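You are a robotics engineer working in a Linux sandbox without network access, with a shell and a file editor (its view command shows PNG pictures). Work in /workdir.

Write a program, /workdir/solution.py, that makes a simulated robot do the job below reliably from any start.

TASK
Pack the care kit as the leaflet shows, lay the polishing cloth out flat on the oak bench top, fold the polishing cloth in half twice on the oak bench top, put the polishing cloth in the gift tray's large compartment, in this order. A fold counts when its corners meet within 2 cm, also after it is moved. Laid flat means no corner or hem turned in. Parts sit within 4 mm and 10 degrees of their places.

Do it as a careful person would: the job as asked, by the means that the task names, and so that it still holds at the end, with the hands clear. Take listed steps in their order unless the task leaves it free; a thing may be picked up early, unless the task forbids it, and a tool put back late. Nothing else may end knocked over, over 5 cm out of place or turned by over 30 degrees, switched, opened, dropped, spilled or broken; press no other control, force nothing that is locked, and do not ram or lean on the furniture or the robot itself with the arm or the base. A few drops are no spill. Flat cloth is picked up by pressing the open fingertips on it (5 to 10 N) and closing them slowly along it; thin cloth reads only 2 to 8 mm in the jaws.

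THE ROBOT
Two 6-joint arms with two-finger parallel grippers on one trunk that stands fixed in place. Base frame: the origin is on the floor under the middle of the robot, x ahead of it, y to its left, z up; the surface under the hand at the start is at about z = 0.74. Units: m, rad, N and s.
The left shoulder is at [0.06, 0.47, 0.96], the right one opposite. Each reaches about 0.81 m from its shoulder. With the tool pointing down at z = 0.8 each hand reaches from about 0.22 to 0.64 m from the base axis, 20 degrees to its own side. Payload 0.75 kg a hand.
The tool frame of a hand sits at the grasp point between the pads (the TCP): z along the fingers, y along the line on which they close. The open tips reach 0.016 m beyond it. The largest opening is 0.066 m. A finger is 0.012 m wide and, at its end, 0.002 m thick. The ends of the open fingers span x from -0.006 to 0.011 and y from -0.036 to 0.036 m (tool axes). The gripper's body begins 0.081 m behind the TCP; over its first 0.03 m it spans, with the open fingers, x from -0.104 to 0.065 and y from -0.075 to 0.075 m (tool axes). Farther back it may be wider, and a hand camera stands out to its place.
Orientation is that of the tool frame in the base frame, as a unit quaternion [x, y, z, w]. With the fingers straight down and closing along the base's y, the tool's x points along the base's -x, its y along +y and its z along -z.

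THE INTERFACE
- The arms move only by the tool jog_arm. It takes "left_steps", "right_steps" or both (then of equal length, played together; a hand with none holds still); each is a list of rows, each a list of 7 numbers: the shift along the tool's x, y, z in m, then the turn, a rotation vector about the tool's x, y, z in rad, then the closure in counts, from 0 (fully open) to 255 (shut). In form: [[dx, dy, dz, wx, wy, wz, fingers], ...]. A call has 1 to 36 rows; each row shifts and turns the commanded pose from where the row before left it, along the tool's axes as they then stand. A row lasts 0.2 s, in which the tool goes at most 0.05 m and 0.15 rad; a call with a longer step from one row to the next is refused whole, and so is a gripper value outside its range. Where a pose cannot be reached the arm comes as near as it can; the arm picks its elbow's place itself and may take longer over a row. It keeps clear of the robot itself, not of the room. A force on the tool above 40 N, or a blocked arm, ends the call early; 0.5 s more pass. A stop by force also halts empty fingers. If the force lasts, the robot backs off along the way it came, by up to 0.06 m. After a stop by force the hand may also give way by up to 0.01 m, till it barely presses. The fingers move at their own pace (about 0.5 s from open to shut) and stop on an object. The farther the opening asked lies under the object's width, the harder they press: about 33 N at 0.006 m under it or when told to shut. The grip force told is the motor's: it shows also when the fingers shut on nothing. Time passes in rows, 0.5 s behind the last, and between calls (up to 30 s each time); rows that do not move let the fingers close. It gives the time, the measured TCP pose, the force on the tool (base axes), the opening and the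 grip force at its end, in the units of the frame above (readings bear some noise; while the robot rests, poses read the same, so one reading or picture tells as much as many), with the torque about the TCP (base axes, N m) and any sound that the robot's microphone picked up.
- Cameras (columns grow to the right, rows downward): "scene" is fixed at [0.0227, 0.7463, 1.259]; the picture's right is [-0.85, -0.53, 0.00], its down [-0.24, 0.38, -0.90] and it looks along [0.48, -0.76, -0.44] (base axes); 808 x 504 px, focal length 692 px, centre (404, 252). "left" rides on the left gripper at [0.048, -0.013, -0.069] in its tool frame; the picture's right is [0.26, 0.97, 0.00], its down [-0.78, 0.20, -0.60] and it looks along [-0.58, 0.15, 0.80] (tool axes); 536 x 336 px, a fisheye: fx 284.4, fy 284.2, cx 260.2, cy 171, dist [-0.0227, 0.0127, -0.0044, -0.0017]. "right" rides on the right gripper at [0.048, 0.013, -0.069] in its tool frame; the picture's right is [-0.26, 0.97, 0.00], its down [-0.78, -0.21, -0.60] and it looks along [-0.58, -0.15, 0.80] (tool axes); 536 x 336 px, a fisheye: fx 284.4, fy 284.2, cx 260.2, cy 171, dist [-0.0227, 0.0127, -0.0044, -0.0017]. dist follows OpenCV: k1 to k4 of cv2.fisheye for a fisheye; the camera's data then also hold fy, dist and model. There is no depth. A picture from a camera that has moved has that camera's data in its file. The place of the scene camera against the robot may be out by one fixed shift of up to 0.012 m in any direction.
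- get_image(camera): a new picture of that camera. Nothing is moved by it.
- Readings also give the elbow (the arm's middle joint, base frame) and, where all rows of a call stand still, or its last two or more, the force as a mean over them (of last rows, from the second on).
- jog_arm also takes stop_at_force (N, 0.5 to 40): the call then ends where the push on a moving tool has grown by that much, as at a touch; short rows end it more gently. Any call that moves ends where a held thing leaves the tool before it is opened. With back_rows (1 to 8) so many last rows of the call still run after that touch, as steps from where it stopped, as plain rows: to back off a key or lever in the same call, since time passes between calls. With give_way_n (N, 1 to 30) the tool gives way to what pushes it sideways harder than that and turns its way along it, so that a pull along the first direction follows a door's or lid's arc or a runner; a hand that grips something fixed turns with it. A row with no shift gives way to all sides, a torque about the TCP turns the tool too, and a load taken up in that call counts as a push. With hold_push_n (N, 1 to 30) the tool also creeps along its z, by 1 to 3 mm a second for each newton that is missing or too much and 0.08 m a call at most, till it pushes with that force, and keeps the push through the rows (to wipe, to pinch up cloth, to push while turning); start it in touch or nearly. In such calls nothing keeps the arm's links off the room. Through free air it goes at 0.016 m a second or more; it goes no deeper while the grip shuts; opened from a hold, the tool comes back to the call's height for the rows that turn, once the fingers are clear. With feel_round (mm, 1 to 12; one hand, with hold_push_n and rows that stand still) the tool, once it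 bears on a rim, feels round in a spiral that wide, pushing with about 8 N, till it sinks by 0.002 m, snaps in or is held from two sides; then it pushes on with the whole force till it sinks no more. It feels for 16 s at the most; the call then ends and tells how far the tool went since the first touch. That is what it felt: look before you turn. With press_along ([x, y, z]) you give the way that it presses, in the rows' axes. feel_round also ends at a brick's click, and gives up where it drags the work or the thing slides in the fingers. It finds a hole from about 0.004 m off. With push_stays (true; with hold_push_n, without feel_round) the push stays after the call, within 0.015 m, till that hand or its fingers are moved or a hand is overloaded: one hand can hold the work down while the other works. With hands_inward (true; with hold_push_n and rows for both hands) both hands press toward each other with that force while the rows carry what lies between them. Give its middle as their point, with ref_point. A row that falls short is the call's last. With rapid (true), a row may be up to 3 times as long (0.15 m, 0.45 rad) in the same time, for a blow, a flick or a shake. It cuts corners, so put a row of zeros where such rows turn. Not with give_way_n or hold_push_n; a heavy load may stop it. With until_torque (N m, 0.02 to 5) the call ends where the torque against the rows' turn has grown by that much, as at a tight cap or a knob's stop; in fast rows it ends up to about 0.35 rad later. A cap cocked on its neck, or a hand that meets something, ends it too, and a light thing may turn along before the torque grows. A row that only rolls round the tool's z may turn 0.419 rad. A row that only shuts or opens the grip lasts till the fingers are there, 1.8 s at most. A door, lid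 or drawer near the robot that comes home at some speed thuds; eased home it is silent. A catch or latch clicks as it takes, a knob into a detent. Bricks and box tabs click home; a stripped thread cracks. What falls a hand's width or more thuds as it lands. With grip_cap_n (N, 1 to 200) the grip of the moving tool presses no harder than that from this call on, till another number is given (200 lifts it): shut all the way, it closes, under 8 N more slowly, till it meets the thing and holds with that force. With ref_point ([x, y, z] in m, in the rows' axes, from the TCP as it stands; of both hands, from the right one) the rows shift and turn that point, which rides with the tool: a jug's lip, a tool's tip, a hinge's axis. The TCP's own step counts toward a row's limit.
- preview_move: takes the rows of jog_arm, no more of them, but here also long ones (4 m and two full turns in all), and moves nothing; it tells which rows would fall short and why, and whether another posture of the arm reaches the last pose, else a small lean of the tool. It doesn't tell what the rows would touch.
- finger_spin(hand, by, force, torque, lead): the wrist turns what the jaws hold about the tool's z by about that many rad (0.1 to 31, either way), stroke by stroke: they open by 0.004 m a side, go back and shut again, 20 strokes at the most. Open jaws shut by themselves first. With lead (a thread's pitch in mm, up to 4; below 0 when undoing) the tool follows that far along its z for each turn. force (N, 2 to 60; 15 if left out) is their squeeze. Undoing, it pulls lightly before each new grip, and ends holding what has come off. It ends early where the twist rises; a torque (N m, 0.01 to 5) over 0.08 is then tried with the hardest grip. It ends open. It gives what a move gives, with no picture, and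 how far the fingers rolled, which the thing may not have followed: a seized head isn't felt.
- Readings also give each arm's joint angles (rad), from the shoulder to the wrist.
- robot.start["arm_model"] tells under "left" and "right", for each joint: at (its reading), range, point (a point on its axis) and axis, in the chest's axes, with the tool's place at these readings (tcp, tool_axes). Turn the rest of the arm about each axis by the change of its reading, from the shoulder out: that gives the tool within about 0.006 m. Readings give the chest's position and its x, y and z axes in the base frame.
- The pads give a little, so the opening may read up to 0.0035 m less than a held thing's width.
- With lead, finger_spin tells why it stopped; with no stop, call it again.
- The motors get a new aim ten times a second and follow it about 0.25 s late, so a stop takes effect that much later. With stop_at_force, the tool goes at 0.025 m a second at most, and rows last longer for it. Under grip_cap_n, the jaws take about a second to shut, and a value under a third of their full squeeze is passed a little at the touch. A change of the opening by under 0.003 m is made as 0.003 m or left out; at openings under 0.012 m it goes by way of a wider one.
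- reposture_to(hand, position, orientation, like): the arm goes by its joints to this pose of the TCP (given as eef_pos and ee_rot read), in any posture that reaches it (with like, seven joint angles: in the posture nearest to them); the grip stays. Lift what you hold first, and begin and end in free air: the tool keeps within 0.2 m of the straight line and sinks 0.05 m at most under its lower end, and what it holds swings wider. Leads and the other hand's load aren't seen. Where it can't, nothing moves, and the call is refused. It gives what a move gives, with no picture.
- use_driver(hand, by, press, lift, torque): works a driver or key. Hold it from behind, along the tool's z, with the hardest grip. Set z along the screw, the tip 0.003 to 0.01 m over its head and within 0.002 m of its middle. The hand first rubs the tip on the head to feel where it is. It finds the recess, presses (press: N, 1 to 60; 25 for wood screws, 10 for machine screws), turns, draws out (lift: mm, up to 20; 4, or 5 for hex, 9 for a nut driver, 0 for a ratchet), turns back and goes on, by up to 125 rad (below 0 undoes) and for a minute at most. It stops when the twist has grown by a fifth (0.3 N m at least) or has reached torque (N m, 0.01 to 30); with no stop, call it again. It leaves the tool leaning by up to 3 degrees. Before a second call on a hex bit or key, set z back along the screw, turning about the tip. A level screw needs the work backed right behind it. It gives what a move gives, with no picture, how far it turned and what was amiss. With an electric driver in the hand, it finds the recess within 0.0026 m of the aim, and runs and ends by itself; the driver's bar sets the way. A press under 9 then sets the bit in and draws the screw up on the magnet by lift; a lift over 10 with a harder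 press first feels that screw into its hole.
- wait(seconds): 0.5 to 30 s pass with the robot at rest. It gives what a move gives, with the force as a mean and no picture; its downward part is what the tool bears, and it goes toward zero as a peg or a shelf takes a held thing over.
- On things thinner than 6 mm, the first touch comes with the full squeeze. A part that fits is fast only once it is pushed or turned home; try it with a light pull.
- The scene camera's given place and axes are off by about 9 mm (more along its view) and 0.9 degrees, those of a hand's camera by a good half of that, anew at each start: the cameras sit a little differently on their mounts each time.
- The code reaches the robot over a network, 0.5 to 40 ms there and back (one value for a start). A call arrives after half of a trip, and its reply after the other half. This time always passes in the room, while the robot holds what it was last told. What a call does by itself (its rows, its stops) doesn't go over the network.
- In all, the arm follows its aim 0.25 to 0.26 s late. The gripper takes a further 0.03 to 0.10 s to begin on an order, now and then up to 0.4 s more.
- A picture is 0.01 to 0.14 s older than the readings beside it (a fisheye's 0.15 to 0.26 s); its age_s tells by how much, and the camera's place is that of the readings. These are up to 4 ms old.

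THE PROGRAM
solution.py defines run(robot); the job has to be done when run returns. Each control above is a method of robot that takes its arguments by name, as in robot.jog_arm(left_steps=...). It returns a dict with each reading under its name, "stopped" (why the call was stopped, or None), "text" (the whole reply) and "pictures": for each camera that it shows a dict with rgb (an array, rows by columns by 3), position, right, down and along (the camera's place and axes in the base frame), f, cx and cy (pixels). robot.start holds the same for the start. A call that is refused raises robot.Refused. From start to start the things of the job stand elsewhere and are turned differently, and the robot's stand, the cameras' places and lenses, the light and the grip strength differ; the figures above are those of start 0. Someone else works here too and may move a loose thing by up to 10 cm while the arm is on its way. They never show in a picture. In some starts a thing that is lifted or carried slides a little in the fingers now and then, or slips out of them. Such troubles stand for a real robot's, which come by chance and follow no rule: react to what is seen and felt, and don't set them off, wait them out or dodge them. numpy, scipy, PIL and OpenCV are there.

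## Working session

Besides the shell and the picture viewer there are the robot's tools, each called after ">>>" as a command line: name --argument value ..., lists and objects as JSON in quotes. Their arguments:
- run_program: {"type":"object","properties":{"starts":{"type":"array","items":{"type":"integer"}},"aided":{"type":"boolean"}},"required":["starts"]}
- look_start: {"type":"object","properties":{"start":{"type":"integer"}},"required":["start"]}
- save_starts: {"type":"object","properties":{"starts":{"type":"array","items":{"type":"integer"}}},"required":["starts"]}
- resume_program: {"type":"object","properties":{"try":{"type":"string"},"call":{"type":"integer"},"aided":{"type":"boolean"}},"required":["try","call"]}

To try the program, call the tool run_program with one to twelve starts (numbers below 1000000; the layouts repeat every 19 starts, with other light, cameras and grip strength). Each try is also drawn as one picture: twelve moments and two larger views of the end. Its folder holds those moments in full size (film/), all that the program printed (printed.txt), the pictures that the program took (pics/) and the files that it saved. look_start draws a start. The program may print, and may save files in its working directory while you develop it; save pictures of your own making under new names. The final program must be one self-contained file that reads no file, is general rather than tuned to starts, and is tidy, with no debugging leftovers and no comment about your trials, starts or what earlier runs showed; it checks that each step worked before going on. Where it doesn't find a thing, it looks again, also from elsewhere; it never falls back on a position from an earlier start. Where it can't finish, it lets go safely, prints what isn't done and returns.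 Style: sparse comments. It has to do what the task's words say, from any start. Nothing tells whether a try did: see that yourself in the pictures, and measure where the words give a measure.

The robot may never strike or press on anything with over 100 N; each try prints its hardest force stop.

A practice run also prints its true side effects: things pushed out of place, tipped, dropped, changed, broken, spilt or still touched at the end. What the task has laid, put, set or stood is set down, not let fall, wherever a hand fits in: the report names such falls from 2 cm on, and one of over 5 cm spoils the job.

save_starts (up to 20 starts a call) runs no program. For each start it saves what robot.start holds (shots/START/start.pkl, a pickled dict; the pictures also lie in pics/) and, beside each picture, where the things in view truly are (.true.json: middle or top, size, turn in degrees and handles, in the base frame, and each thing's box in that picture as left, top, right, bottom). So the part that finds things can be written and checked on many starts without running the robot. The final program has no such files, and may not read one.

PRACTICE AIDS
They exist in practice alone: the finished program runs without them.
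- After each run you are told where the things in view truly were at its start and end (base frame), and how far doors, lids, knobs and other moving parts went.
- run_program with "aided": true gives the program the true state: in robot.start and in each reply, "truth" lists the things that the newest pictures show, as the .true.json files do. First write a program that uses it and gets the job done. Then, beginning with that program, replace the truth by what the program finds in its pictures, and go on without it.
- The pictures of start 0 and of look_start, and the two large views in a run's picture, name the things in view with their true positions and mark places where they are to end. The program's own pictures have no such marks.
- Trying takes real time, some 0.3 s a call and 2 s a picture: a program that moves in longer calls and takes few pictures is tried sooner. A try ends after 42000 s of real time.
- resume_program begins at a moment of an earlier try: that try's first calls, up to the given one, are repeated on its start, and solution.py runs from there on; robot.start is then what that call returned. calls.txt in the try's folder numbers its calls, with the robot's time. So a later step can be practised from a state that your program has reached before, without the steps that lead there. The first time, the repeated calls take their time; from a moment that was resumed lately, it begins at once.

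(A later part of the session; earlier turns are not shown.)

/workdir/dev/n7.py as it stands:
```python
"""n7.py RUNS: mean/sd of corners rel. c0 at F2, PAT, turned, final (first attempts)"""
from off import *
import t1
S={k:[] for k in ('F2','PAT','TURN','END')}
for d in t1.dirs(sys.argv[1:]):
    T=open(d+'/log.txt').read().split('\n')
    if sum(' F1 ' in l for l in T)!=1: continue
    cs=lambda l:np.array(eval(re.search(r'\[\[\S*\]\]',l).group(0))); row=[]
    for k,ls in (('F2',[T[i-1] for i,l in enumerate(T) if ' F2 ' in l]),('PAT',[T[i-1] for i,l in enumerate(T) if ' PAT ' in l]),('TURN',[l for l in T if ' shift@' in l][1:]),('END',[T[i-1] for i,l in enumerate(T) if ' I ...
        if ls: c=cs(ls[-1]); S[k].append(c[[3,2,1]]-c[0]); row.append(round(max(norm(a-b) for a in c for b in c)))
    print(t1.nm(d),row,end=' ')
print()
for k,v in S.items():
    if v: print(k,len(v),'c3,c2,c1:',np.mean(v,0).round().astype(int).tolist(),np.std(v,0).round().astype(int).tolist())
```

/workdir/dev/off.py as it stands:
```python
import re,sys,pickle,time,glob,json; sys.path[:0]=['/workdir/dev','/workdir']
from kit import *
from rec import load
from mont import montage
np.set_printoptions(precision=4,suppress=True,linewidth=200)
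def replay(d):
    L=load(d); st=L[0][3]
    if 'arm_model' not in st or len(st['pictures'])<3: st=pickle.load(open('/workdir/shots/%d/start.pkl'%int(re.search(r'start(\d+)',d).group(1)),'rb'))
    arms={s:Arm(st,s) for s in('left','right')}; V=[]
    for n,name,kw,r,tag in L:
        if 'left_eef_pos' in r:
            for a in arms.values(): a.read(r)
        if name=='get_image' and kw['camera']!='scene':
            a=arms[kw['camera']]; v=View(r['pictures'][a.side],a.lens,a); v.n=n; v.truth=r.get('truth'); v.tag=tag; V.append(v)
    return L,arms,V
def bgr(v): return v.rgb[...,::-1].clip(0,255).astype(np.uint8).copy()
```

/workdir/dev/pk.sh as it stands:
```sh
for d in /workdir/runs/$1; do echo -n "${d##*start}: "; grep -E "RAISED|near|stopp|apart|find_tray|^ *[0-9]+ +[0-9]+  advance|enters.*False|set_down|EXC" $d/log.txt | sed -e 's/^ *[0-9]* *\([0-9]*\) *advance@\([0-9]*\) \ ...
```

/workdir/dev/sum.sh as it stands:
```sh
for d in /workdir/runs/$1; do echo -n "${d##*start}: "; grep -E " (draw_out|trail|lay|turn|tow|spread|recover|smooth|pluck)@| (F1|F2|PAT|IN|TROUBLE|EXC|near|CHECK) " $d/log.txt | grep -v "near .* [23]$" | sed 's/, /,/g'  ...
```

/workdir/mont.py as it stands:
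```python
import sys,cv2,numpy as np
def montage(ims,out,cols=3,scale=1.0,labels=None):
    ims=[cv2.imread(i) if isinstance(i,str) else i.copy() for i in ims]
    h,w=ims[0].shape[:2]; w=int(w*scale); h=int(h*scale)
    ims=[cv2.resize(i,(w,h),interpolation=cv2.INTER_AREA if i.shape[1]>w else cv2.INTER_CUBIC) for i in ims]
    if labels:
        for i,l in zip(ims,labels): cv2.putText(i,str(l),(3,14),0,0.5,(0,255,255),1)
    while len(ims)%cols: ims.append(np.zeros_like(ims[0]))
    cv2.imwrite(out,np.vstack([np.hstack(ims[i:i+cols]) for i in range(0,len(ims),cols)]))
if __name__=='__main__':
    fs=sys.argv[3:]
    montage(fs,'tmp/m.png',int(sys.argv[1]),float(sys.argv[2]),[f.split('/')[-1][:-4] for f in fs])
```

```bash
cd /workdir/dev; sh sum.sh '158_*' | sed 's/\[\[[^}]*\]\]//g' | sed 's/recover[0-9]* //g'; python3 n7.py 158; sh pk.sh '158_start1[34][01]'
```

```text
130: {219  near left tray 0} draw_out34 u34 w99 lay99 smooth00 smooth99 w00 FLAT.00(405,t689) {432  F1 } u51 {475  F2  8 17} {480  PAT  10 10} u26 {509  IN  12 12} {519  IN  12 12} 
131: draw_out33 u34 w00 lay00 w99 FLAT.99(350,t602) {375  F1 } u52 {418  F2  27 30} {423  PAT  29 29} u29 {452  IN  32 32} {462  IN  32 32} 
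132: {67  near left buffing block 1} draw_out34 u37 w00 lay00 w00 smooth00 FLAT.00(355,t607) {380  F1 } u51 {423  F2  7 22} {428  PAT  7 12} u26 {457  IN  8 11} {467  IN  8 11} 
133: draw_out35 u35 w99 lay99 w00 FLAT.00(370,t638) {397  F1 } u51 {440  F2  10 12} {445  PAT  9 11} u27 {474  IN  13 14} {484  IN  13 14} 
134: draw_out33 u36 w00 lay00 w00 FLAT.00(375,t646) {400  F1 } u51 {443  F2  7 12} {448  PAT  8 12} u26 {477  IN  8 12} {487  IN  9 12} 
135: draw_out38 u39 w00 lay00 w99 FLAT.99(354,t598) {379  F1 } u51 {422  F2  8 13} {427  PAT  8 9} u25 {456  IN  12 12} {466  IN  11 11} 
136: draw_out36 u38 w99 lay99 w99 FLAT.99(334,t555) {359  F1 } u51 {402  F2  8 16} {407  PAT  9 10} u26 {436  IN  7 7} {446  IN  7 7} 
137: draw_out37 u36 w98 lay98 w99 FLAT.99(430,t694) {455  F1 } u51 {498  F2  8 12} {503  PAT  8 11} u27 {532  IN  10 13} 
138: draw_out35 u37 w00 lay00 w00 FLAT.00(386,t647) {411  F1 } u50 {454  F2  10 12} {459  PAT  9 11} u27 {488  IN  13 16} {498  IN  13 14} 
139: {164  near left gem wash bottle 1} {231  near left silver dip jar 0} draw_out34 u35 w98 lay98 smooth99 smooth99 smooth99 w98 FLAT.98(422,t693) {449  F1 } u52 {492  F2  9 13} {497  PAT  7 11} u26 {526  IN  6 10} {536  IN  5 10} 
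140: draw_out38 u38 w99 lay99 w00 FLAT.00(347,t573) {372  F1 } u50 {415  F2  7 9} {420  PAT  7 9} u26 {449  IN  12 13} {459  IN  12 13} 
141: draw_out36 u37 w99 lay99 w00 FLAT.00(427,t776) {454  F1 } u51 {497  F2  8 10} {502  PAT  7 10} u26 {531  IN  14 16} {541  IN  14 16} 
158_130 [17, 10, 11, 12] 158_131 [30, 29, 26, 32] 158_132 [22, 12, 12, 11] 158_133 [12, 11, 12, 14] 158_134 [12, 12, 13, 12] 158_135 [13, 9, 12, 11] 158_136 [16, 10, 9, 7] 158_137 [12, 11, 13, 13] 158_138 [12, 11, 10, 14] 158_139 [13, 11, 11, 10] 158_140 [9, 9, 9, 13] 158_141 [10, 10, 10, 16] 
F2 12 c3,c2,c1: [[0, 7, 3], [2, 6, 8], [-1, 2, 12]] [[2, 1, 2], [5, 5, 5], [3, 3, 4]]
PAT 12 c3,c2,c1: [[0, 6, 2], [2, 5, 4], [-1, 1, 8]] [[2, 1, 1], [6, 5, 2], [3, 2, 2]]
TURN 12 c3,c2,c1: [[6, 1, 2], [4, 0, 4], [0, 2, 8]] [[1, 2, 1], [6, 6, 2], [3, 4, 2]]
END 12 c3,c2,c1: [[6, 0, 2], [3, 1, 4], [0, 1, 7]] [[2, 2, 1], [6, 8, 2], [4, 7, 2]]
130: enters@191 False;enters@203 ! Stopped('stopped in row 5 (left hand): the forc;advance@171 ! Stopped('stopped in row 5 (left hand): the for;near left tray 0;set_down@219 ;
131: 
140: enters@93 False;near left silver dip jar 3;near left rouge stick 2;
141: near left buffing block 2;take@188 ! ('the rouge stick has moved');advance@181 ! ('the rouge stick has moved');advance@191 ! ('there is no room to take the rouge stick');advance@203 ! ('there is no room to take the rouge stick');advance@219 ! ('there is no room to take the rouge stick');advance@225 ! ('there is no room to take the rouge stick');advance@231 ! ('there is no room to take the rouge stick');advance@247 ! ('there is no room to take the rouge stick');advance@253 ! ('there is no room to take the rouge stick');advance@259 ! ('there is no room to take the rouge stick');advance@275 ! ('there is no room to take the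 rouge stick');advance@281 ! ('there is no room to take the rouge stick');advance@287 ! ('there is no room to take the rouge stick');pack@40 ! ('not in its pocket: rouge stick');advance@557 ! ('there is no room to take the rouge stick');advance@563 ! ('there is no room to take the rouge stick');advance@569 ! ('there is no room to take the rouge stick');advance@585 ! ('there is no room to take the rouge stick');advance@591 ! ('there is no room to take the rouge stick');advance@597 ! ('there is no room to take the rouge stick');advance@613 ! ('there is no room to take the rouge stick');
```

```bash
cd /workdir; cat src/i_*.py
```

```text
class Packer:
    """Stands the parts in their pockets: one hand carries them, the other one's camera helps to aim."""
    BACK = 0.05

    def __init__(self, rig, tray, bench, arm):
        self.rig, self.tray, self.bench, self.arm, self.watcher = rig, tray, bench, arm, rig.other(arm)
        self.parts, self.done, self.held, self.source = {}, set(), None, None

    def note(self, name, part):
        self.parts[name], self.rig.room[name] = part, [part.solid()] if part else []
        self.tray.contents = [part.solid() for part in self.parts.values() if part]
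        self.done.discard(name)

    def screens(self, name):
        return [solid for other in ("tray", *SHAPES) if other != name for solid in self.rig.room.get(other, [])]

    def sightings(self, name, views):
        return Part.sightings(name, views, self.rig.room.get("leaflet", []))

    def review(self, views):
        """Looks in new views for the parts that are missing or no longer where they were."""
        for name in SHAPES:
            if self.parts.get(name):
                part = self.parts[name].fitted(views, (6, 3), (0.003,) * 3 + (0.03,) * 3, self.screens(name))
                share, count = part.support(views, self.screens(name))
                if share > 0.25 or count < 100 * len(views) ** 0.5:
                    continue
            found = (Part.find(name, views, near, self.screens(name)) for near in self.sightings(name, views))
            self.note(name, next(filter(None, found), None))

    def likely_places(self, name):
        for _ in range(2):
            if self.parts.get(name):
                yield self.parts[name].centre
        for ahead in (0.32, 0.38):
            for arm in self.rig.arms:
                self.rig.park(arm)
            views = sweep(self.rig, ahead)
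            views += inspect(self.rig, self.arm, at(self.tray.place + (0, 0.17 * self.arm.outward, 0), BENCH_Z), 0.35,
                             ((-1.4, 0.6), (ahead, 0.5)))
            find_tray(self.rig, self.tray, self.watcher, views)
            self.review(views)
            yield from self.sightings(name, views)

    def locate(self, name):
        """Finds a part anew in close pictures, if need be after a look over the whole bench."""
        for attempt, near in enumerate(self.likely_places(name)):
            ahead = bearing(near - self.arm.chain.shoulder) + 0.4 * math.sin(2 * attempt)
            views = inspect(self.rig, self.arm, near, 0.22, ((ahead + 1.2, 0.6), (ahead, 0.15), (ahead - 1.0, 0.65)))
            if norm((near - self.tray.pocket(name))[:2]) < 0.02 and self.confirm([name], views):
                return self.parts[name]
            self.note(name, Part.find(name, views, near, self.screens(name), self.parts.get(name)))
            found = self.parts[name]
            self.review(views)
            if found:
                return found
        raise Trouble(f"the {name} is nowhere to be seen")

    def seats(self, name):
        """The poses in which a part sits in its pocket."""
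        shape = SHAPES[name]
        turns = [rz(k * math.pi / 12) for k in range(24)] if shape.radius else [np.eye(3), rx(math.pi), ry(math.pi), rz(math.pi)]
        return [Part(name, self.tray.pocket(name) + shape.half[2] * UP, rz(self.tray.yaw) @ R) for R in turns]

    def nearest_seat(self, part):
        seat = max(self.seats(part.name), key=lambda s: np.trace(s.R.T @ part.R))
        return Part(part.name, seat.centre, swing(part.R[:, 2], UP) @ part.R) if part.shape.radius else seat

    def rests(self, part):
        """Groups of like poses on free parts of the bench, in which a part can be set down to be taken better."""
        shape, shoulder = part.shape, self.arm.chain.shoulder
        places = [at(shoulder + reach * heading(a), BENCH_Z + 0.004) for reach in (0.33, 0.37, 0.41) for a in np.arange(-0.7, 0.4, 0.1)]
        places.sort(key=lambda p: norm(p - part.centre) - 10 * min(0.11, self.rig.gap(p[None], ("bench", part.name))))
        for place in [p for p in places if p[0] > self.bench.front + 0.11][:6:2]:
            upright, lying = at(place, BENCH_Z + shape.half[2]), at(place, BENCH_Z + (shape.radius or shape.half[0]))
            yield [Part(part.name, upright, rz(yaw) @ rx(flip)) for flip in (0, math.pi)[:1 if shape.radius else 2]
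                   for yaw in np.arange(-3, 3, 0.3)]
            for yaw in bearing(place - shoulder) + self.arm.outward * np.array([1.2, -1.1, 1.9]):
                yield [Part(part.name, lying, rz(yaw) @ ry(-math.pi / 2) @ rz(spin)) for spin in (0, math.pi)]

    def strain(self, name, poses, opening, ample):
        """A cost for how awkward and tight some poses of the hand are; infinite if one cannot be taken."""
        spare = 0.0 if self.held else 0.003
        joints = [self.arm.solve(*pose, 0.006 + 2 * spare) for pose in poses]
        if any(q is None or q[4] < 0.2 or abs(q[3]) > 1.5 or np.abs(q - joints[0]).max() > 1 for q in joints):
            return math.inf
        room = min(self.rig.hand_gap(pose, opening, (name,), ("bench", "board")) for pose in poses)
        floor = self.rig.gap(poses[0][0] + finger_points(round(opening, 3)) @ poses[0][1].T, (name,))
        if room < spare or floor < spare - 0.002:
            return math.inf
        stretch = norm(self.arm.chain.links(joints[0])[0][3] - self.arm.chain.shoulder) / self.arm.chain.span
        return 200 * max(0.0, ample - room) + 0.1 * abs(joints[0][5]) + max(0.0, 0.6 - joints[0][4]) + 10 * max(0.0, stretch - 0.93)

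    def grasps(self, part):
        """For each slant of the fingers against the part's axis, the best pose and opening to take it with."""
        def fault(slant, below, depth, play):
            over_foot = top + shape.half[2] - below - depth * math.cos(slant) - 0.005 * abs(math.sin(slant))
            return 20 * abs(below - 0.007 - 0.01 * abs(slant)) + 60 * (0.029 - depth - play) + 120 * max(0.0, 0.028 - over_foot)
        shape, level = part.shape, bearing(part.R[2])
        frames = [[rz(level + k * math.pi / 12) for k in range(24)]] if shape.radius else [
            [rx(flip) @ rz(k * math.pi / 2)] for flip in (0, math.pi) for k in range(4)]
        top = shape.profile[shape.profile[:, 0] > shape.radius - 0.0003, 2].max() if shape.radius else shape.half[2]
        floor = part.surface()[:, 2].min() + 0.0025
        for group, slant in itertools.product(frames, np.arange(-2.7, 2.71, 0.15)):
            holds = sorted((fault(slant, *hold), *hold) for hold in
                           itertools.product((0.008, 0.011, 0.015, 0.022, 0.03), (0.011, 0.007, 0.004), (0.018, 0.011)))
            options = [(math.inf,)]
            for frame in group:
                R = part.R @ frame @ downward(0, slant)
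                if R[2, 2] > -0.45 or abs(R[2, 1]) > 0.33 or not shape.radius and abs(slant) > 1.6:
                    continue
                width = 2 * (shape.radius or abs(frame[:, 1] @ shape.half))
                for cost, below, depth, play in holds:
                    cost += abs(R[2, 1]) + 0.6 * abs(slant - 0.25)
                    p = part.centre + (top - below) * part.R @ frame[:, 2] - R @ (TIPS - depth * UP)
                    opening = min(OPEN, width + play)
                    if cost < options[-1][0] and p[2] + (finger_points(round(opening, 3)) @ R[2]).min() > floor:
                        cost += self.strain(part.name, [(p - s * self.BACK * R[:, 2], R) for s in (0, 0.4, 1)], opening, 0.011)
                        if cost < options[-1][0]:
                            held = Part(part.name, part.centre, part.R @ frame if shape.radius else part.R)
                            options.append((cost, (p, R), opening, held.seen_from((p, R))))
            yield from options[1:][-1:]

    def placing(self, held, opening, goals):
        """The cost of the easiest of the goals for a part in the hand, and that goal."""
        def cost(goal):
            p, R = held.carrier(goal)
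            return self.strain(held.name, [(p, R), (p + 0.04 * UP, R), (p - self.BACK * R[:, 2], R)], opening, 0.007)
        return min(((cost(goal), goal) for goal in goals), key=lambda option: option[0])

    def transfer(self, grasps, goals):
        """The grasp with which a part gets most easily to one of the goals, and that goal; None if there is none."""
        least, best = math.inf, None
        for cost, pose, opening, held in sorted(grasps, key=lambda grasp: grasp[0]):
            if cost < least:
                more, goal = self.placing(held, opening - 0.006, goals)
                if cost + more < least:
                    least, best = cost + more, ((pose, opening, held), goal)
        return best

    def plan(self, part):
        """The best grasp and, unless it leads straight to the pocket, a rest from which another grasp does."""
        grasps, seats = list(self.grasps(part)), self.seats(part.name)
        direct, detours = self.transfer(grasps, seats), []
        if direct:
            return direct[0], None
        for detour in filter(None, (self.transfer(grasps, rests) for rests in self.rests(part))):
            if self.transfer(self.grasps(detour[1]), seats):
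                return detour
            detours.append(detour)
        if not detours:
            raise Trouble(f"there is no room to take the {part.name}")
        return detours[0]

    def take(self, part, pose, opening, held):
        rig, arm, (p, R) = self.rig, self.arm, pose
        rig.go(arm, arm.solve(p - self.BACK * R[:, 2], R), opening, still=1)
        view = rig.look(arm)
        seen = part.fitted([view], (12, 6, 3), (0.004, 0.004, 0, 0, 0, 0))
        if seen.support([view])[0] < 0.12 or norm(seen.centre - part.centre) > 0.008:
            raise Trouble(f"the {part.name} has moved")
        p = p + (seen.centre - part.centre) @ R[:, 1] * R[:, 1]
        rig.move({arm: [(p - 0.028 * R[:, 2], R)]}, 0.06, trust=1)
        rig.move({arm: [(p - 0.012 * R[:, 2], R)]}, 0.04)
        rig.move({arm: [(p, R)]}, 0.04, trust=0)
        held = held.carried_by((p, R)).seen_from(arm.pose())
        rig.grip([arm], max(0.0, opening - 0.026), 5)
        rig.grip([arm], 0.0)
        if not opening - 0.026 < arm.width < opening - 0.005:
            rig.grip([arm], opening, 3)
            raise Trouble(f"the fingers have missed the {part.name}")
        self.note(part.name, None)
        self.held, self.source, arm.load = held, held.carried_by(arm.pose()), held.surface()
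        rig.move({arm: [(p + 0.03 * UP, R)]}, 0.06)

    def watch(self):
        """Measures with both hands' cameras how the part sits in the hand; tells whether the tray is there."""
        pocket = self.tray.pocket(self.held.name)
        views = self.tray.follow([self.rig.look(arm) for arm in self.rig.arms])
        if not views or norm(self.tray.pocket(self.held.name) - pocket) > 0.012:
            return False
        part = self.held.carried_by(self.arm.pose()).fitted(views, (14, 10, 5, 3))
        if part.support(views)[0] < 0.35:
            part = Part.find(part.name, views, part.centre, known=part) or part
        if part.support(views)[0] > 0.15:
            self.held = part.seen_from(self.arm.pose())
        self.rig.room["tray"] = self.tray.solids()
        return True

    def bring(self, attempt):
        """Holds the part over its pocket, with the other hand's camera beside it."""
        rig, arm = self.rig, self.arm
        cost, seat = self.placing(self.held, arm.width + 0.012, self.seats(self.held.name))
        p, R = self.held.carrier(seat)
        if cost < math.inf:
            rig.go(arm, arm.solve(p + 0.04 * UP, R), speed=0.15)
        elif norm(self.offset()[:2]) > 0.01:
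            raise Trouble(f"the {seat.name}'s pocket is out of reach")
        posts = self.posts(at(seat.centre, Tray.TOP + 0.02))
        for q in posts[attempt % 4:] + posts:
            with contextlib.suppress(Trouble):
                return rig.go(self.watcher, q, OPEN, alone=False, still=1)

    def posts(self, target):
        """Joint angles from which the watcher has a free view of a target, the best first."""
        (p, R), side, options = self.arm.pose(), self.arm.outward, []
        things = np.vstack([p + HAND_BODY @ R.T] + [part.surface() for part in self.parts.values() if part]) - target
        own = self.arm.camera(self.arm.q)[0] - target
        for distance, aside, slant in itertools.product((0.21, 0.28), (-0.1, 0.2, 0.5, 0.8, 1.1), (0.6, 0.8)):
            q = viewpoint(self.rig, self.watcher, target, distance, aside * side, slant, aside * side, (-0.33, -0.12 * side, 0.94))
            if q is not None:
                sight = unit(self.watcher.camera(q)[0] - target)
                clear = np.linalg.norm(np.cross(things[things @ sight > 0], sight), axis=1).min(initial=0.035)
                options.append((2 * distance + abs(angle(sight, UP) - 0.75) - 30 * clear - math.sin(angle(sight, own)), q))
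        return [q for _, q in sorted(options, key=lambda option: option[0])]

    def foot(self):
        """The lower end of the held part, in tool axes."""
        axis = self.held.R[:, 2]
        return self.held.centre - axis * self.held.shape.half[2] * np.sign(self.arm.pose()[1][2] @ axis)

    def offset(self):
        """Where the held part's lower end is, from the middle of its pocket's mouth."""
        p, R = self.arm.pose()
        return p + R @ self.foot() - at(self.tray.pocket(self.held.name), Tray.TOP)

    def aimed(self, offset):
        """The tool's pose that holds the part upright at such an offset."""
        p, R = self.held.carrier(self.nearest_seat(self.held.carried_by(self.arm.pose())))
        return p + offset + (Tray.TOP - Tray.FLOOR) * UP, R

    def enters(self, aside):
        """Lines the part up a little aside of its pocket's middle and tries whether it goes in."""
        for _ in range(3):
            self.rig.home_in(self.arm, self.aimed(aside + 0.005 * UP), self.foot())
            self.watch()
            miss = norm((self.offset() - aside)[:2])
            if not 0.0015 < miss < 0.01:
                break
        if miss < 0.003:
            self.lower(-0.005, 0.02)
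        if self.offset()[2] < -0.001:
            self.lower(-0.009, 0.02)
            self.watch()
        return self.offset()[2] < -0.004 and norm(self.offset()[:2]) < 0.006

    def lower(self, height, speed):
        """Moves the part straight up or down to a height over its pocket's mouth."""
        p, R = self.arm.aim()
        self.rig.move({self.arm: [(at(p, Tray.TOP + height - R[2] @ self.foot()), R)]}, speed, trust=0, still=1)

    def insert(self):
        for attempt in range(7):
            self.bring(attempt)
            if not self.watch():
                find_tray(self.rig, self.tray, self.watcher)
            elif self.enters(0.001 * (attempt > 1) * heading(2.5 * attempt)):
                self.lower(Tray.FLOOR - Tray.TOP, 0.03)
                return self.release()
            self.lower(0.018, 0.05)
        raise Trouble(f"the {self.held.name} does not go into its pocket")

    def set_down(self, *rests):
        """Puts the held part on the bench, or failing that back where it was."""
        arm, held = self.arm, self.held
        groups = itertools.chain([[rest] for rest in rests], self.rests(held.carried_by(arm.pose())))
        options = (self.placing(held, arm.width + 0.012, goals) for goals in groups)
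        p, R = held.carrier(next((goal for cost, goal in options if cost < math.inf), self.source))
        self.rig.go(arm, arm.solve(p + 0.03 * UP, R), speed=0.15, trust=1)
        self.rig.move({arm: [(p - 0.002 * UP, R)]}, 0.03, trust=0)
        self.release()

    def release(self):
        rig, arm = self.rig, self.arm
        if self.held and arm.width > 0.01:
            self.note(self.held.name, self.held.carried_by(arm.pose()))
        if arm.opening < max(0.001, arm.width - 0.003):
            rig.grip([arm], min(OPEN, arm.width + 0.012), 3)
        self.held, arm.load, (p, R) = None, np.zeros((0, 3)), arm.aim()
        rig.move({arm: [(p - self.BACK * R[:, 2], R)]}, 0.06, still=1)

    def confirm(self, names, views):
        """Checks in new views whether parts sit in their pockets."""
        views = self.tray.follow(views) or views
        for name in names:
            seat, screens = self.seats(name)[0], self.screens(name)
            part = seat.fitted(views, (8, 5, 3), (0.002, 0.002, 0.004, 0.03, 0.03, 0.03), screens)
            enough = 0.12 if name in self.done else 0.22
            self.done.discard(name)
            if norm((part.centre - seat.centre) * (1, 1, 0.8)) < 0.005 and part.support(views, screens)[0] > enough:
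                self.note(name, part)
                self.done.add(name)
        return self.done.issuperset(names)

    def free_hand(self):
        """After a mishap, sets down what the hand still holds and backs it away."""
        if self.held and self.arm.width > 0.01:
            self.set_down()
        elif self.held or self.rig.arm_gap(self.arm, self.arm.q) < 0.01:
            self.release()

    def make_ready(self):
        self.free_hand()
        try:
            self.rig.park(self.watcher)
        except Trouble:
            self.rig.park(self.arm)
            self.rig.park(self.watcher)

    def advance(self, name):
        """Takes a part one step toward its pocket."""
        self.make_ready()
        part = self.locate(name)
        if name not in self.done:
            grasp, rest = self.plan(part)
            self.take(part, *grasp)
            if rest:
                return self.set_down(rest)
            self.insert()
            self.confirm([name], [self.rig.look(arm) for arm in self.rig.arms])

    def row_views(self):
        """Pictures with the row of pockets across them."""
        self.make_ready()
        return [view for aside in (-0.35, 0.35) for view in inspect(
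            self.rig, self.arm, self.tray.world([Tray.POCKET_X, -0.07 * aside, Tray.TOP + 0.02]), 0.25,
            [(self.tray.yaw + aside, 0.75, self.tray.yaw + aside - 0.25 * self.arm.outward)])]

    def pack(self):
        """Packs what is not yet packed, until a look at the whole kit finds nothing amiss."""
        for _ in range(4):
            for name, _ in itertools.product(SHAPES, range(3)):
                if name not in self.done:
                    with contextlib.suppress(Trouble):
                        self.advance(name)
            with contextlib.suppress(Trouble):
                self.confirm(SHAPES, self.row_views())
                for name in [name for name in SHAPES if name not in self.done]:
                    self.locate(name)
            if self.done.issuperset(SHAPES):
                return
        raise Trouble("not in its pocket: " + ", ".join(name for name in SHAPES if name not in self.done))
```

View /workdir/runs/158_start141/film.png

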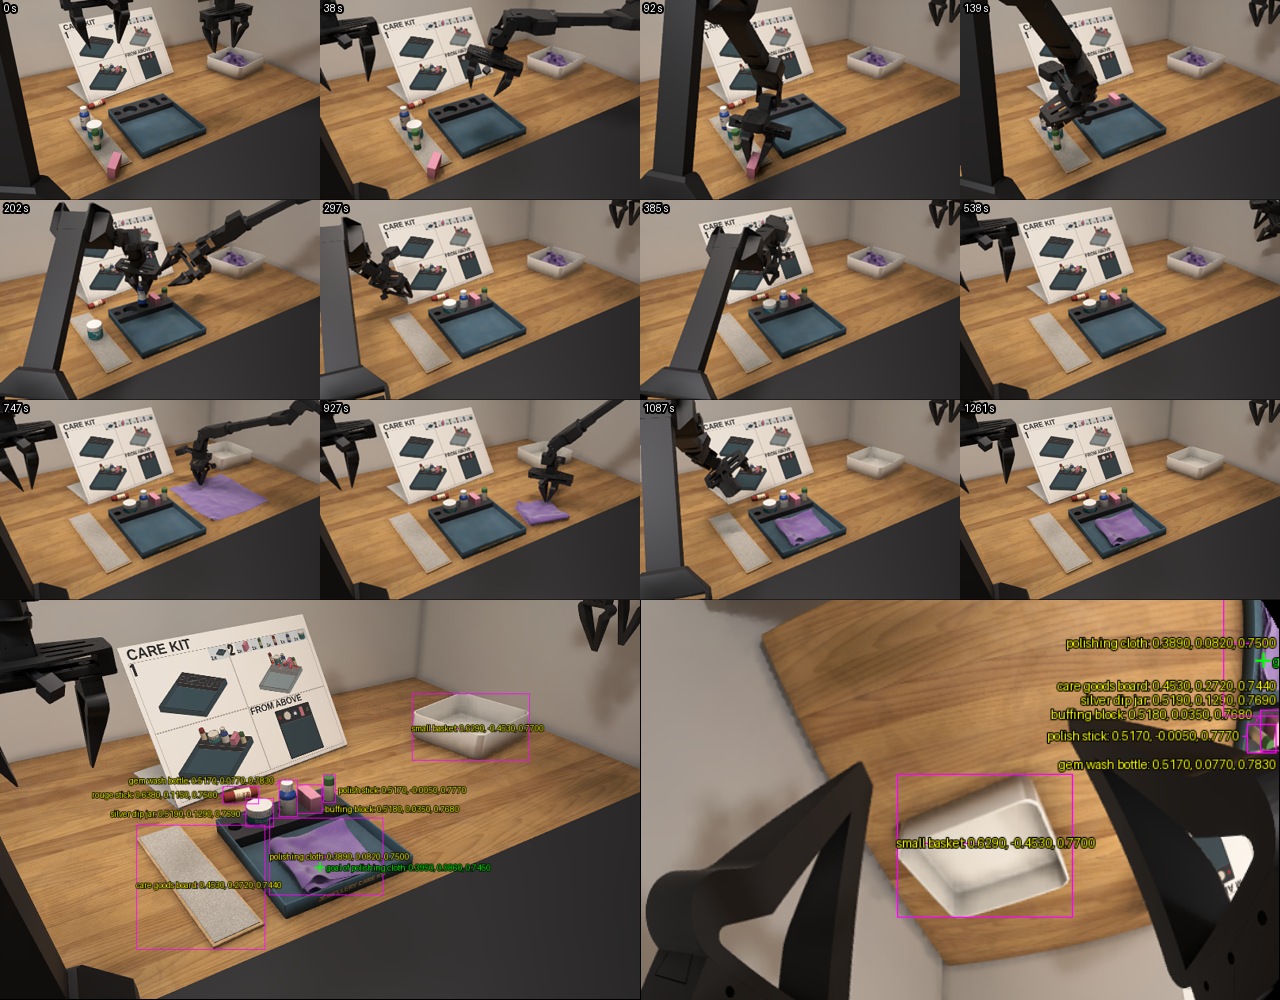

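```bash
cd /workdir/dev; sed -n '/advance@1[5-9][0-9]/,$p' ../runs/158_start141/log.txt | head -12 | cut -c1-200; cat p6.py; cat off.py; ls ../runs/158_start141 | head -50 | tr '\n' ' '
```

```text
 191  298   advance@181 RAISED Trouble('the rouge stick has moved')
 203  325    locate@191 rouge stick [643, 114, 13] t89.8 w66.0/66.0 T[638, 115, 10] t90
 203  325   advance@191 RAISED Trouble('there is no room to take the rouge stick')
 209  336    locate@203 rouge stick [642, 115, 14] t90.3 w66.0/66.0 T[638, 115, 10] t90
 209  336   advance@203 RAISED Trouble('there is no room to take the rouge stick')
 213  346   KIT buf [0, 0, 2] 0.91 pol [-1, -1, 2] 0.43 gem [-2, -1, 2] 0.74 sil [0, 0, 2] 0.72 rou [120, -60, -24] 0.75
 219  356   locate@213 rouge stick [643, 114, 13] t90.0 w66.0/66.0 T[638, 115, 10] t90
 225  367    locate@219 rouge stick [642, 115, 14] t90.4 w66.0/66.0 T[638, 115, 10] t90
 225  367   advance@219 RAISED Trouble('there is no room to take the rouge stick')
 231  378    locate@225 rouge stick [642, 115, 13] t90.3 w66.0/66.0 T[638, 115, 10] t90
 231  378   advance@225 RAISED Trouble('there is no room to take the rouge stick')
 237  391    locate@231 rouge stick [643, 114, 13] t90.2 w66.0/66.0 T[638, 115, 10] t90
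"""planner Monte Carlo: p6.py layouts ; MODE=0 as is, 1 shifted, 2 anywhere"""
from stub import *
import os
MODE=int(os.environ.get('MODE',0)); rng=np.random.default_rng(int(os.environ.get('SEED',0))+int(sys.argv[1]))
def setup(k):
    rig,tray,bench,basket=make(k); P=pickle.load(open('/workdir/tmp/parts%d.pkl'%k,'rb'))
    pk=Packer(rig,tray,bench,rig.left)
    for n in SHAPES: pk.note(n,Part(n,*(P[n,1] or P[n,0])))
    for a in rig.arms: rig.park(a)
    return rig,pk
def noisy(p,a,b): return p.moved(rng.normal(size=6)*([a]*3+[b]*3))
def disturb(pk,n):
    p=pk.parts[n]; s=p.shape
    for _ in range(500):
        if MODE==1: c=p.centre+rng.uniform(.04,.1)*heading(rng.uniform(0,7)); R=np.eye(3) if abs(p.R[2,2])>.8 else ry(math.pi/2)
        else: c=np.array([rng.uniform(pk.bench.front+.03,.66),rng.uniform(-.08,.48),0]); R=[np.eye(3),rx(math.pi/2),rx(math.pi/2),ry(math.pi/2),rx(math.pi)][rng.integers(5 if n[0]=='s' else 4)]
        q=Part(n,at(c,0),rz(rng.uniform(0,7))@R); q.centre[2]=.74-q.surface()[:,2].min()
        if c[0]<pk.bench.front+.025: continue
        for dz in (0,.0055,.0085):
            r=Part(n,q.centre+dz*UP,q.R)
            if pk.rig.gap(r.surface(),(n,'bench'))>0 and (not dz or pk.rig.gap(at(c,.743)[None],(n,'bench'))<0): return pk.note(n,r)
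if __name__=='__main__':
  for k in map(int,sys.argv[1:]):
    rig,pk=setup(k); arm=pk.arm; s='%2d'%k; t0=time.process_time(); bad=0
    for n in SHAPES:
        if MODE: disturb(pk,n)
        p0=pk.parts[n]; t=' |'+n[:3]
        try:
          for it in range(3):
            part=noisy(pk.parts[n],.001,.01); ((p,R),op,held),rest=pk.plan(part)
            t+=' %s s%d'%('D' if not rest else 'U' if abs(rest.R[2,2])>.9 else 'L',math.degrees(math.atan2(-held.R[0,2],-held.R[2,2])) if part.shape.radius else math.degrees(math.atan(held.R[0,2]/held.R[2,2])))
            g0=rig.hand_gap((p,R),op,(n,),('bench','board'))
            rig.go(arm,arm.solve(p-.05*R[:,2],R),op); rig.move({arm:[(p,R),(p+.03*UP,R)]}); pk.note(n,None); pk.held=held=noisy(held,.001,.015); arm.load=held.surface(); pk.source=part; arm.width=op-.018; arm.opening=arm.width
            if rest: pk.set_down(rest); continue
            pk.bring(0); p2,R2=held.carrier(pk.nearest_seat(held.carried_by(arm.pose()))); t+=' g%d/%d'%(1000*g0,1000*rig.hand_gap((p2,R2),op-.006,(n,),('bench','board')))
            if norm(pk.watcher.tips()-p2)>.3: t+=' NOWATCH'
            rig.move({arm:[(p2,R2)]}); pk.release(); rig.park(pk.watcher); break
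          else: raise Trouble('LOOP')
        except Trouble as e:
            import traceback; t+=' '+str(e)[:22]+str([x.name for x in traceback.extract_tb(e.__traceback__)][1:3])+str(mm(p0.centre))+str(p0.R[:,2].round(1)); pk.held=None; arm.load=np.zeros((0,3)); bad=1
            for a in rig.arms: put(a,(a.chain.shoulder+[.27,-.05*a.outward,.07],downward(0)))
            s+=t*bool(MODE)
        s+=t*(not MODE); pk.note(n,pk.seats(n)[0])
    if bad or not MODE: print(s,'%.0fs'%(time.process_time()-t0),flush=True)
import re,sys,pickle,time,glob,json; sys.path[:0]=['/workdir/dev','/workdir']
from kit import *
from rec import load
from mont import montage
np.set_printoptions(precision=4,suppress=True,linewidth=200)
def replay(d):
    L=load(d); st=L[0][3]
    if 'arm_model' not in st or len(st['pictures'])<3: st=pickle.load(open('/workdir/shots/%d/start.pkl'%int(re.search(r'start(\d+)',d).group(1)),'rb'))
    arms={s:Arm(st,s) for s in('left','right')}; V=[]
    for n,name,kw,r,tag in L:
        if 'left_eef_pos' in r:
            for a in arms.values(): a.read(r)
        if name=='get_image' and kw['camera']!='scene':
            a=arms[kw['camera']]; v=View(r['pictures'][a.side],a.lens,a); v.n=n; v.truth=r.get('truth'); v.tag=tag; V.append(v)
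    return L,arms,V
def bgr(v): return v.rgb[...,::-1].clip(0,255).astype(np.uint8).copy()
calls.txt film film.png log.pkl log.txt log_00292.pkl log_00658.pkl pics printed.txt solution.py state106.pkl state148.pkl state181.pkl state191.pkl state203.pkl state219.pkl state225.pkl state231.pkl state247.pkl state253.pkl state259.pkl state275.pkl state281.pkl state287.pkl state308.pkl state341.pkl state361.pkl state372.pkl state398.pkl state40.pkl state410.pkl state421.pkl state445.pkl state459.pkl state490.pkl state511.pkl state525.pkl state535.pkl state557.pkl state563.pkl state569.pkl state585.pkl state591.pkl state597.pkl state613.pkl state619.pkl state625.pkl state641.pkl state647.pkl state653.pkl 
```

```bash
cd /workdir; cat src/c_*.py src/d_*.py
```

```text
class Trouble(Exception):
    """A step cannot go on as planned."""


def shell(low, high, step=0.014):
    """Points on the edges of a box and on its face toward the fingertips."""
    axes = [np.linspace(a, b, math.ceil((b - a) / step) + 1) for a, b in zip(low, high)]
    points = np.array(list(itertools.product(*axes)))
    outer = np.isclose(points, low) | np.isclose(points, high)
    return points[(outer.sum(1) >= 2) | np.isclose(points[:, 2], high[2])]


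HAND_BODY = np.vstack([shell((-0.022, -0.075, -0.108), (0.024, 0.075, -0.081)),
                       shell((-0.104, -0.022, -0.138), (-0.06, 0.022, -0.101)),
                       shell((0.035, -0.025, -0.1), (0.065, 0.025, -0.073)),
                       shell((-0.022, -0.03, -0.2), (0.022, 0.03, -0.125), 0.03)])
HAND_BALLS = np.array([[-0.08, 0, -0.118], [-0.04, 0, -0.12], [0.045, 0, -0.085], [0, 0, -0.135], [0, 0, -0.17]]
                      + [[0, y, z] for z in (-0.095, -0.055) for y in (-0.055, -0.02, 0.02, 0.055)]
                      + [[0, -0.02, -0.012], [0, 0.02, -0.012]])
BALL_RADII = np.array([0.035] * 8 + [0.048] * 3 + [0.035] * 10 + [0.027] * 4 + [0.02] * 2)
TIPS = np.array([0.0035, 0.0, TIP])


@functools.lru_cache(maxsize=None)
def finger_points(width):
    depths = (0, 0.006, 0.012, 0.02, 0.028, 0.036, 0.045, 0.055, 0.065, 0.075)
    return np.vstack([finger_section(width, side, d) for side in (-1, 1) for d in depths])


def tip_pose(xy, height, R):
    """The tool's pose with its fingertips at a height over a place on the bench."""
    return at(xy, BENCH_Z + height + 0.005 * abs(R[2, 0])) - R @ TIPS, R


def finger_pose(xy, height, R, opening):
    """The pose of a leaning tool with the lower of its fingertips at a height over a place."""
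    return tip_pose(xy, height, R)[0] + R[:, 1] * np.sign(R[2, 1]) * opening / 2, R


class Arm:
    """One arm and its camera. `errors` holds joint offsets, joint sag, and the camera's shift and turn."""
    SPREAD = np.array([0.03, 0.015, 0.015, 0.06, 0.03, 0.02] + [0.002, 0.002, 0.002] + [0.005] * 3 + [0.006] * 3)
    LAG = np.array([0.002, 0.019, 0.006, 0.0015, 0.003, 0.001])

    def __init__(self, start, side):
        self.side = side
        self.chain = Chain(start["arm_model"][side], np.array(start["chest position"]))
        self.outward = math.copysign(1.0, self.chain.shoulder[1])
        self.errors = np.zeros(len(self.SPREAD))
        self.read(start)
        self.rest()
        self.opening, self.load = OPEN, np.zeros((0, 3))
        picture, (p, R) = start["pictures"][side], self.chain.pose(self.q)
        axes = np.column_stack([picture[k] for k in ("right", "down", "along")])
        self.nominal_mount = R.T @ (picture["position"] - p), Rotation.from_matrix(R.T @ axes).as_matrix()
        self.lens, self.gains = Lens(picture), np.ones(3, np.float32)

    def read(self, reply):
        q = self.chain.joints(reply[self.side + "_joint angles"])
        miss = np.array(reply[self.side + "_eef_pos"]) - self.chain.pose(q)[0]
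        J = self.chain.jacobian(q)[:3]
        self.q = q + J.T @ np.linalg.solve(J @ J.T + 0.01 * np.eye(3), miss)
        self.width = reply[self.side + "_width"]
        self.force = np.array(reply[self.side + "_ft_force"])

    def rest(self):
        """Takes the measured pose as the commanded one."""
        self.goal, self.lead, self.command = self.q.copy(), np.zeros(6), self.chain.pose(self.q)

    def astray(self):
        (p, R), (wanted, facing) = self.pose(), self.aim()
        return norm(p - wanted) > 0.045 or norm(rotvec(R.T @ facing)) > 0.2

    def offsets(self, q, errors):
        bend = np.array([0, math.sin(q[1] + self.chain.crook), math.sin(q[1] + q[2]) - 1, math.sin(q[3]), 0, 0])
        return errors[:6] + bend * np.r_[0, errors[6:9], 0, 0]

    def pose(self, q=None, errors=None):
        q = self.q if q is None else q
        return self.chain.pose(q + self.offsets(q, self.errors if errors is None else errors))

    def aim(self):
        return self.pose(self.goal)

    def solve(self, p, R, slack=0.0):
        q = self.chain.solve(p, R, slack)
        return None if q is None else q - self.offsets(q, self.errors)

    def leaning(self, p, R, slack=0.012):
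        """R, leant away from the shoulder as little as brings the place p into reach."""
        axis = unit(np.cross(at(p - self.chain.shoulder, 0), UP))
        for lean in np.arange(0, 1.3, 0.02):
            leant = rot(axis * lean) @ R
            if self.chain.solve(p, leant, slack) is not None:
                return leant
        return R

    def track(self, poses, q=None, pieces=12):
        """Joint angles along straight lines through the poses, or None where the arm cannot follow."""
        q, track = self.goal if q is None else q, []
        p0, R0 = self.pose(q)
        for p, R in poses:
            turn = rotvec(R0.T @ R)
            for t in np.arange(1, pieces + 1) / pieces:
                before, q = q, self.solve(p0 + t * (p - p0), R0 @ rot(turn * t))
                if q is None or np.abs(q - before).max() > 1.2:
                    return None
                track.append(q)
            p0, R0 = p, R
        return track

    def tips(self):
        p, R = self.pose()
        return p + R @ TIPS

    def upright(self, share=1.0):
        """The tool's orientation with a share of its lean taken out."""
        R = self.aim()[1]
        return blend(R, swing(R[:, 2], -UP) @ R, share)

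    def balls(self, q):
        """The middles of balls that cover the arm and the hand."""
        points, _, p, R = self.chain.links(q + self.offsets(q, self.errors))
        return np.vstack([np.linspace(points[1], points[2], 6)[2:], np.linspace(points[2], points[3], 9)[1:],
                          p + HAND_BALLS @ R.T])

    def mount(self, errors=None):
        e = self.errors if errors is None else errors
        return self.nominal_mount[0] + e[9:12], rot(e[12:15]) @ self.nominal_mount[1]

    def camera(self, q, errors=None):
        (p, R), (m, M) = self.pose(q, errors), self.mount(errors)
        return p + R @ m, R @ M

    def clear_pixels(self, width):
        """The part of the hand camera's picture that its own fingers leave free."""
        clear = (self.lens.grid[..., 2] > 0.5).astype(np.uint8)
        clear[[0, -1]] = clear[:, [0, -1]] = 0
        m, M = self.mount()
        for side in (-1, 1):
            tip, middle, back = (finger_section(width, side, d) for d in (0.0, 0.046, 0.075))
            bulge = np.array([[0, 0, 0], [0, side * 0.014, 0]] * 2)
            for solid in (np.vstack([tip, middle]), np.vstack([middle + bulge, back + bulge * 0.3])):
                t = np.linspace(0, 1, 6)[:, None, None, None]
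                points = (solid[:, None] * t + solid[None] * (1 - t)).reshape(-1, 3)
                hull = cv2.convexHull(np.round(self.lens.pixels((points - m) @ M)).astype(np.int32))
                cv2.fillConvexPoly(clear, hull, 0)
        return cv2.erode(clear, disc(2))

    def facing(self, target, distance, R, ray=(-0.3, 0.0, 0.95)):
        """The tool's place from which its camera has the target ahead of the fingertips."""
        return np.asarray(target, float) - R @ (unit(ray) * distance + self.mount()[0])

    def row(self, q, opening):
        """The jog row to joint angles q; it leads each joint by what its friction holds back."""
        change = np.clip(self.lead + 10 * (q - self.goal), -self.LAG, self.LAG) - self.lead
        p0, R0 = self.command
        for share in (1.0, 0.5, 0.2, 0.0):
            p1, R1 = self.chain.pose(q + self.lead + share * change)
            if norm(p1 - p0) < 0.049:
                break
        shift, turn = R0.T @ (p1 - p0), rotvec(R0.T @ R1)
        shift, turn = shift / max(1.0, norm(shift) / 0.0495), turn / max(1.0, norm(turn) / 0.148)
        self.goal, self.lead, self.opening = q, self.lead + share * change, opening
        self.command = p0 + R0 @ shift, R0 @ rot(turn)
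        return [*map(float, shift), *map(float, turn), round(255 * (1 - opening / OPEN))]


class Stopped(Trouble):
    """The robot ended a move early."""


class Rig:
    """Both arms and the cameras."""

    def __init__(self, robot):
        self.robot, self.clock = robot, robot.start["clock"]
        self.left, self.right = self.arms = Arm(robot.start, "left"), Arm(robot.start, "right")
        self.scene_lens = Lens(robot.start["pictures"]["scene"])
        self.room = {"bench": [Solid((0.7, 0, BENCH_Z - 0.1), np.eye(3), (0.6, 1.0, 0.1))],
                     "trunk": [Solid((0, 0, 0.7), np.eye(3), (0.178, 0.6, 0.135))]}

    def other(self, arm):
        return self.right if arm is self.left else self.left

    def look(self, arm=None):
        name = arm.side if arm else "scene"
        return View(self.robot.get_image(camera=name)["pictures"][name], arm.lens if arm else self.scene_lens, arm)

    def play(self, rows, trust=0.5, **options):
        """Runs jog rows; `trust` is how much of the miss at the end is put down to the commanded pose."""
        count = len(next(iter(rows.values())))
        for i in range(0, count, 36):
            try:
                reply = self.robot.jog_arm(**{a.side + "_steps": r[i:i + 36] for a, r in rows.items()}, **options)
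            except self.robot.Refused as refusal:
                reply = dict(self.robot.wait(seconds=0.5), stopped=str(refusal))
            self.clock = reply["clock"]
            for arm in self.arms:
                arm.read(reply)
            astray = i + 36 >= count and trust and any(arm.astray() for arm in rows)
            if reply["stopped"] or astray:
                for arm in rows:
                    arm.rest()
                raise Stopped(reply["stopped"] or "an arm has not got to its goal")
        for arm in rows:
            arm.command = arm.chain.pose(arm.goal + arm.lead + trust * (arm.q - arm.goal))

    def follow(self, tracks, speed=0.2, opening=None, still=0, **options):
        """Moves along tracks of joint angles, of one length for both arms, at a limited pace."""
        tracks = {a: np.vstack([a.goal] + list(t)) for a, t in tracks.items()}
        cost = 1e-6
        for arm, track in tracks.items():
            poses = [arm.chain.pose(q) for q in track]
            cost = np.maximum(cost, [max(norm(b[0] - a[0]) / min(0.2 * speed, 0.042), norm(rotvec(a[1].T @ b[1])) / 0.12)
                                     for a, b in zip(poses, poses[1:])])
            cost = np.maximum(cost, np.abs(np.diff(track, axis=0)).max(1) / 0.14)
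        clock = np.r_[0, np.cumsum(cost)]
        times = np.linspace(0, clock[-1], math.ceil(clock[-1]) + 1)[1:]
        if clock[-1] > 2 and speed > 0.05:
            times = np.r_[0.3 * times[0], times[:-1], clock[-1] - 0.3 * times[0], clock[-1]]
        rows = {}
        for arm, track in tracks.items():
            steps = np.column_stack([np.interp(times, clock, column) for column in track.T])
            width = arm.opening if opening is None else opening
            rows[arm] = [arm.row(q, width) for q in list(steps) + [steps[-1]] * still]
        self.play(rows, **options)

    def move(self, paths, speed=0.2, **options):
        """Moves tools in straight lines through lists of poses."""
        tracks = {arm: arm.track(poses) for arm, poses in paths.items()}
        if any(track is None for track in tracks.values()):
            raise Trouble("a pose is out of reach")
        self.follow(tracks, speed, **options)

    def home_in(self, arm, pose, point):
        """Comes down to a pose until a point of the tool reads true; friction then acts alike on the way on down."""
        p, R = pose
        q, back = arm.solve(p, R), arm.solve(p + 0.008 * UP, R)
        if q is None or back is None:
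            raise Trouble("a pose is out of reach")
        back += 0.004 * np.sign(back - q)
        for _ in range(4):
            self.play({arm: [arm.row(k, arm.opening) for k in (back, back, (back + q) / 2, q, q)]}, trust=0.6)
            place, facing = arm.pose()
            if norm((place + facing @ point - p - R @ point) * (1, 1, 0.25)) < 0.0011:
                return

    def push(self, arm, rows, force, **options):
        """Runs rows while the tool bears down with a force."""
        with contextlib.suppress(Stopped):
            self.play({arm: rows}, trust=0, hold_push_n=force, press_along=(-arm.aim()[1][2]).tolist(), **options)
            arm.goal = arm.q.copy()
            p, R = arm.chain.pose(arm.q + arm.lead)
            arm.command = p - 0.003 * UP, R

    def grip(self, arms, opening, rows=1, **options):
        steps = {a: [a.row(a.goal, w) for w in np.linspace(a.opening, opening, rows + 1)[1:]] for a in arms}
        self.play(steps, trust=0.0, **options)

    def gap(self, points, ignore=()):
        """The least distance from points to the known things in the room."""
        return min(solid.gaps(points).min() for name, solids in self.room.items() if name not in ignore
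                   for solid in solids)

    def hand_gap(self, pose, opening, ignore=(), touch=()):
        """The room round a hand at a pose; its fingers alone may touch the things named in `touch`."""
        p, R = pose
        return min(self.gap(p + finger_points(round(opening, 3)) @ R.T, (*ignore, *touch)),
                   self.gap(p + HAND_BODY @ R.T, ignore) - 0.003)

    def arm_gap(self, arm, q, opening=None):
        (p, R), opening = arm.pose(q), arm.opening if opening is None else opening
        points = np.vstack([finger_points(round(opening, 3)), HAND_BODY, arm.load])
        return min(self.gap(p + points @ R.T), self.gap(arm.balls(q)[3:12]) - 0.03)

    def apart(self, arm, q, other_q=None):
        other = self.other(arm)
        offsets = arm.balls(q)[:, None] - other.balls(other.goal if other_q is None else other_q)
        return float((np.linalg.norm(offsets, axis=-1) - BALL_RADII - BALL_RADII[:, None]).min())

    def route(self, arm, q, opening):
        """Joint angles by which the arm gets to q clear of the room and the other arm, or None."""
        def raised(q, z, pull):
            p, R = arm.pose(q)
            p = at(p - pull * unit(at(p - arm.chain.shoulder, 0)), max(z, p[2]))
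            lifted = arm.solve(p, arm.leaning(p, R))
            return q if lifted is None or np.abs(lifted - q).max() > 1.2 else lifted

        def clear(way):
            track = np.vstack([np.linspace(a, b, int(np.abs((b - a) * [1, 1, 1, 0.4, 0.4, 0.2]).max() / 0.04) + 2)[1:]
                               for a, b in zip(way, way[1:])])
            for k in track:
                p = arm.pose(k)[0]
                need = min([0.018] + [gap - 0.003 + 0.1 * max(0.0, norm(p - place) - 0.04) for place, gap in ends])
                if self.arm_gap(arm, k, opening) < need or self.apart(arm, k) < between:
                    return None
            return track
        ends = [(arm.pose(k)[0], self.arm_gap(arm, k, opening)) for k in (arm.goal, q)]
        between = min(0.015, self.apart(arm, arm.goal) - 0.003)
        for z, pull in ((0, 0), (0.84, 0), (0.87, 0), (0.9, 0), (0.93, 0), (0.96, 0.06), (0.87, 0.15), (1.05, 0.04), (1.05, 0.15)):
            track = clear([arm.goal, raised(arm.goal, z, pull), raised(q, z, pull), q] if z else [arm.goal, q])
            if track is not None:
                return track
        return None

    def go(self, arm, q, opening=None, speed=0.2, alone=True, **options):
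        """Takes an arm through free air to joint angles q; if it works alone, the other one makes way."""
        if q is None:
            raise Trouble("a pose is out of reach")
        widest = max(arm.opening, opening or 0.0, arm.width)
        track = self.route(arm, q, widest)
        if track is None and alone:
            self.park(self.other(arm))
            track = self.route(arm, q, widest)
        if track is None:
            raise Trouble(f"there is no free way for the {arm.side} arm")
        self.follow({arm: track}, speed, opening, **options)

    def park(self, arm):
        """Takes an arm out of the way; if the other one blocks it, that one goes first."""
        def withdraw(arm):
            q = arm.solve(arm.chain.shoulder + [0.27, -0.05 * arm.outward, 0.07], downward(0))
            if np.abs(q - arm.goal).max() > 0.1:
                self.go(arm, q, alone=False)
        try:
            withdraw(arm)
        except Trouble:
            withdraw(self.other(arm))
            withdraw(arm)
```

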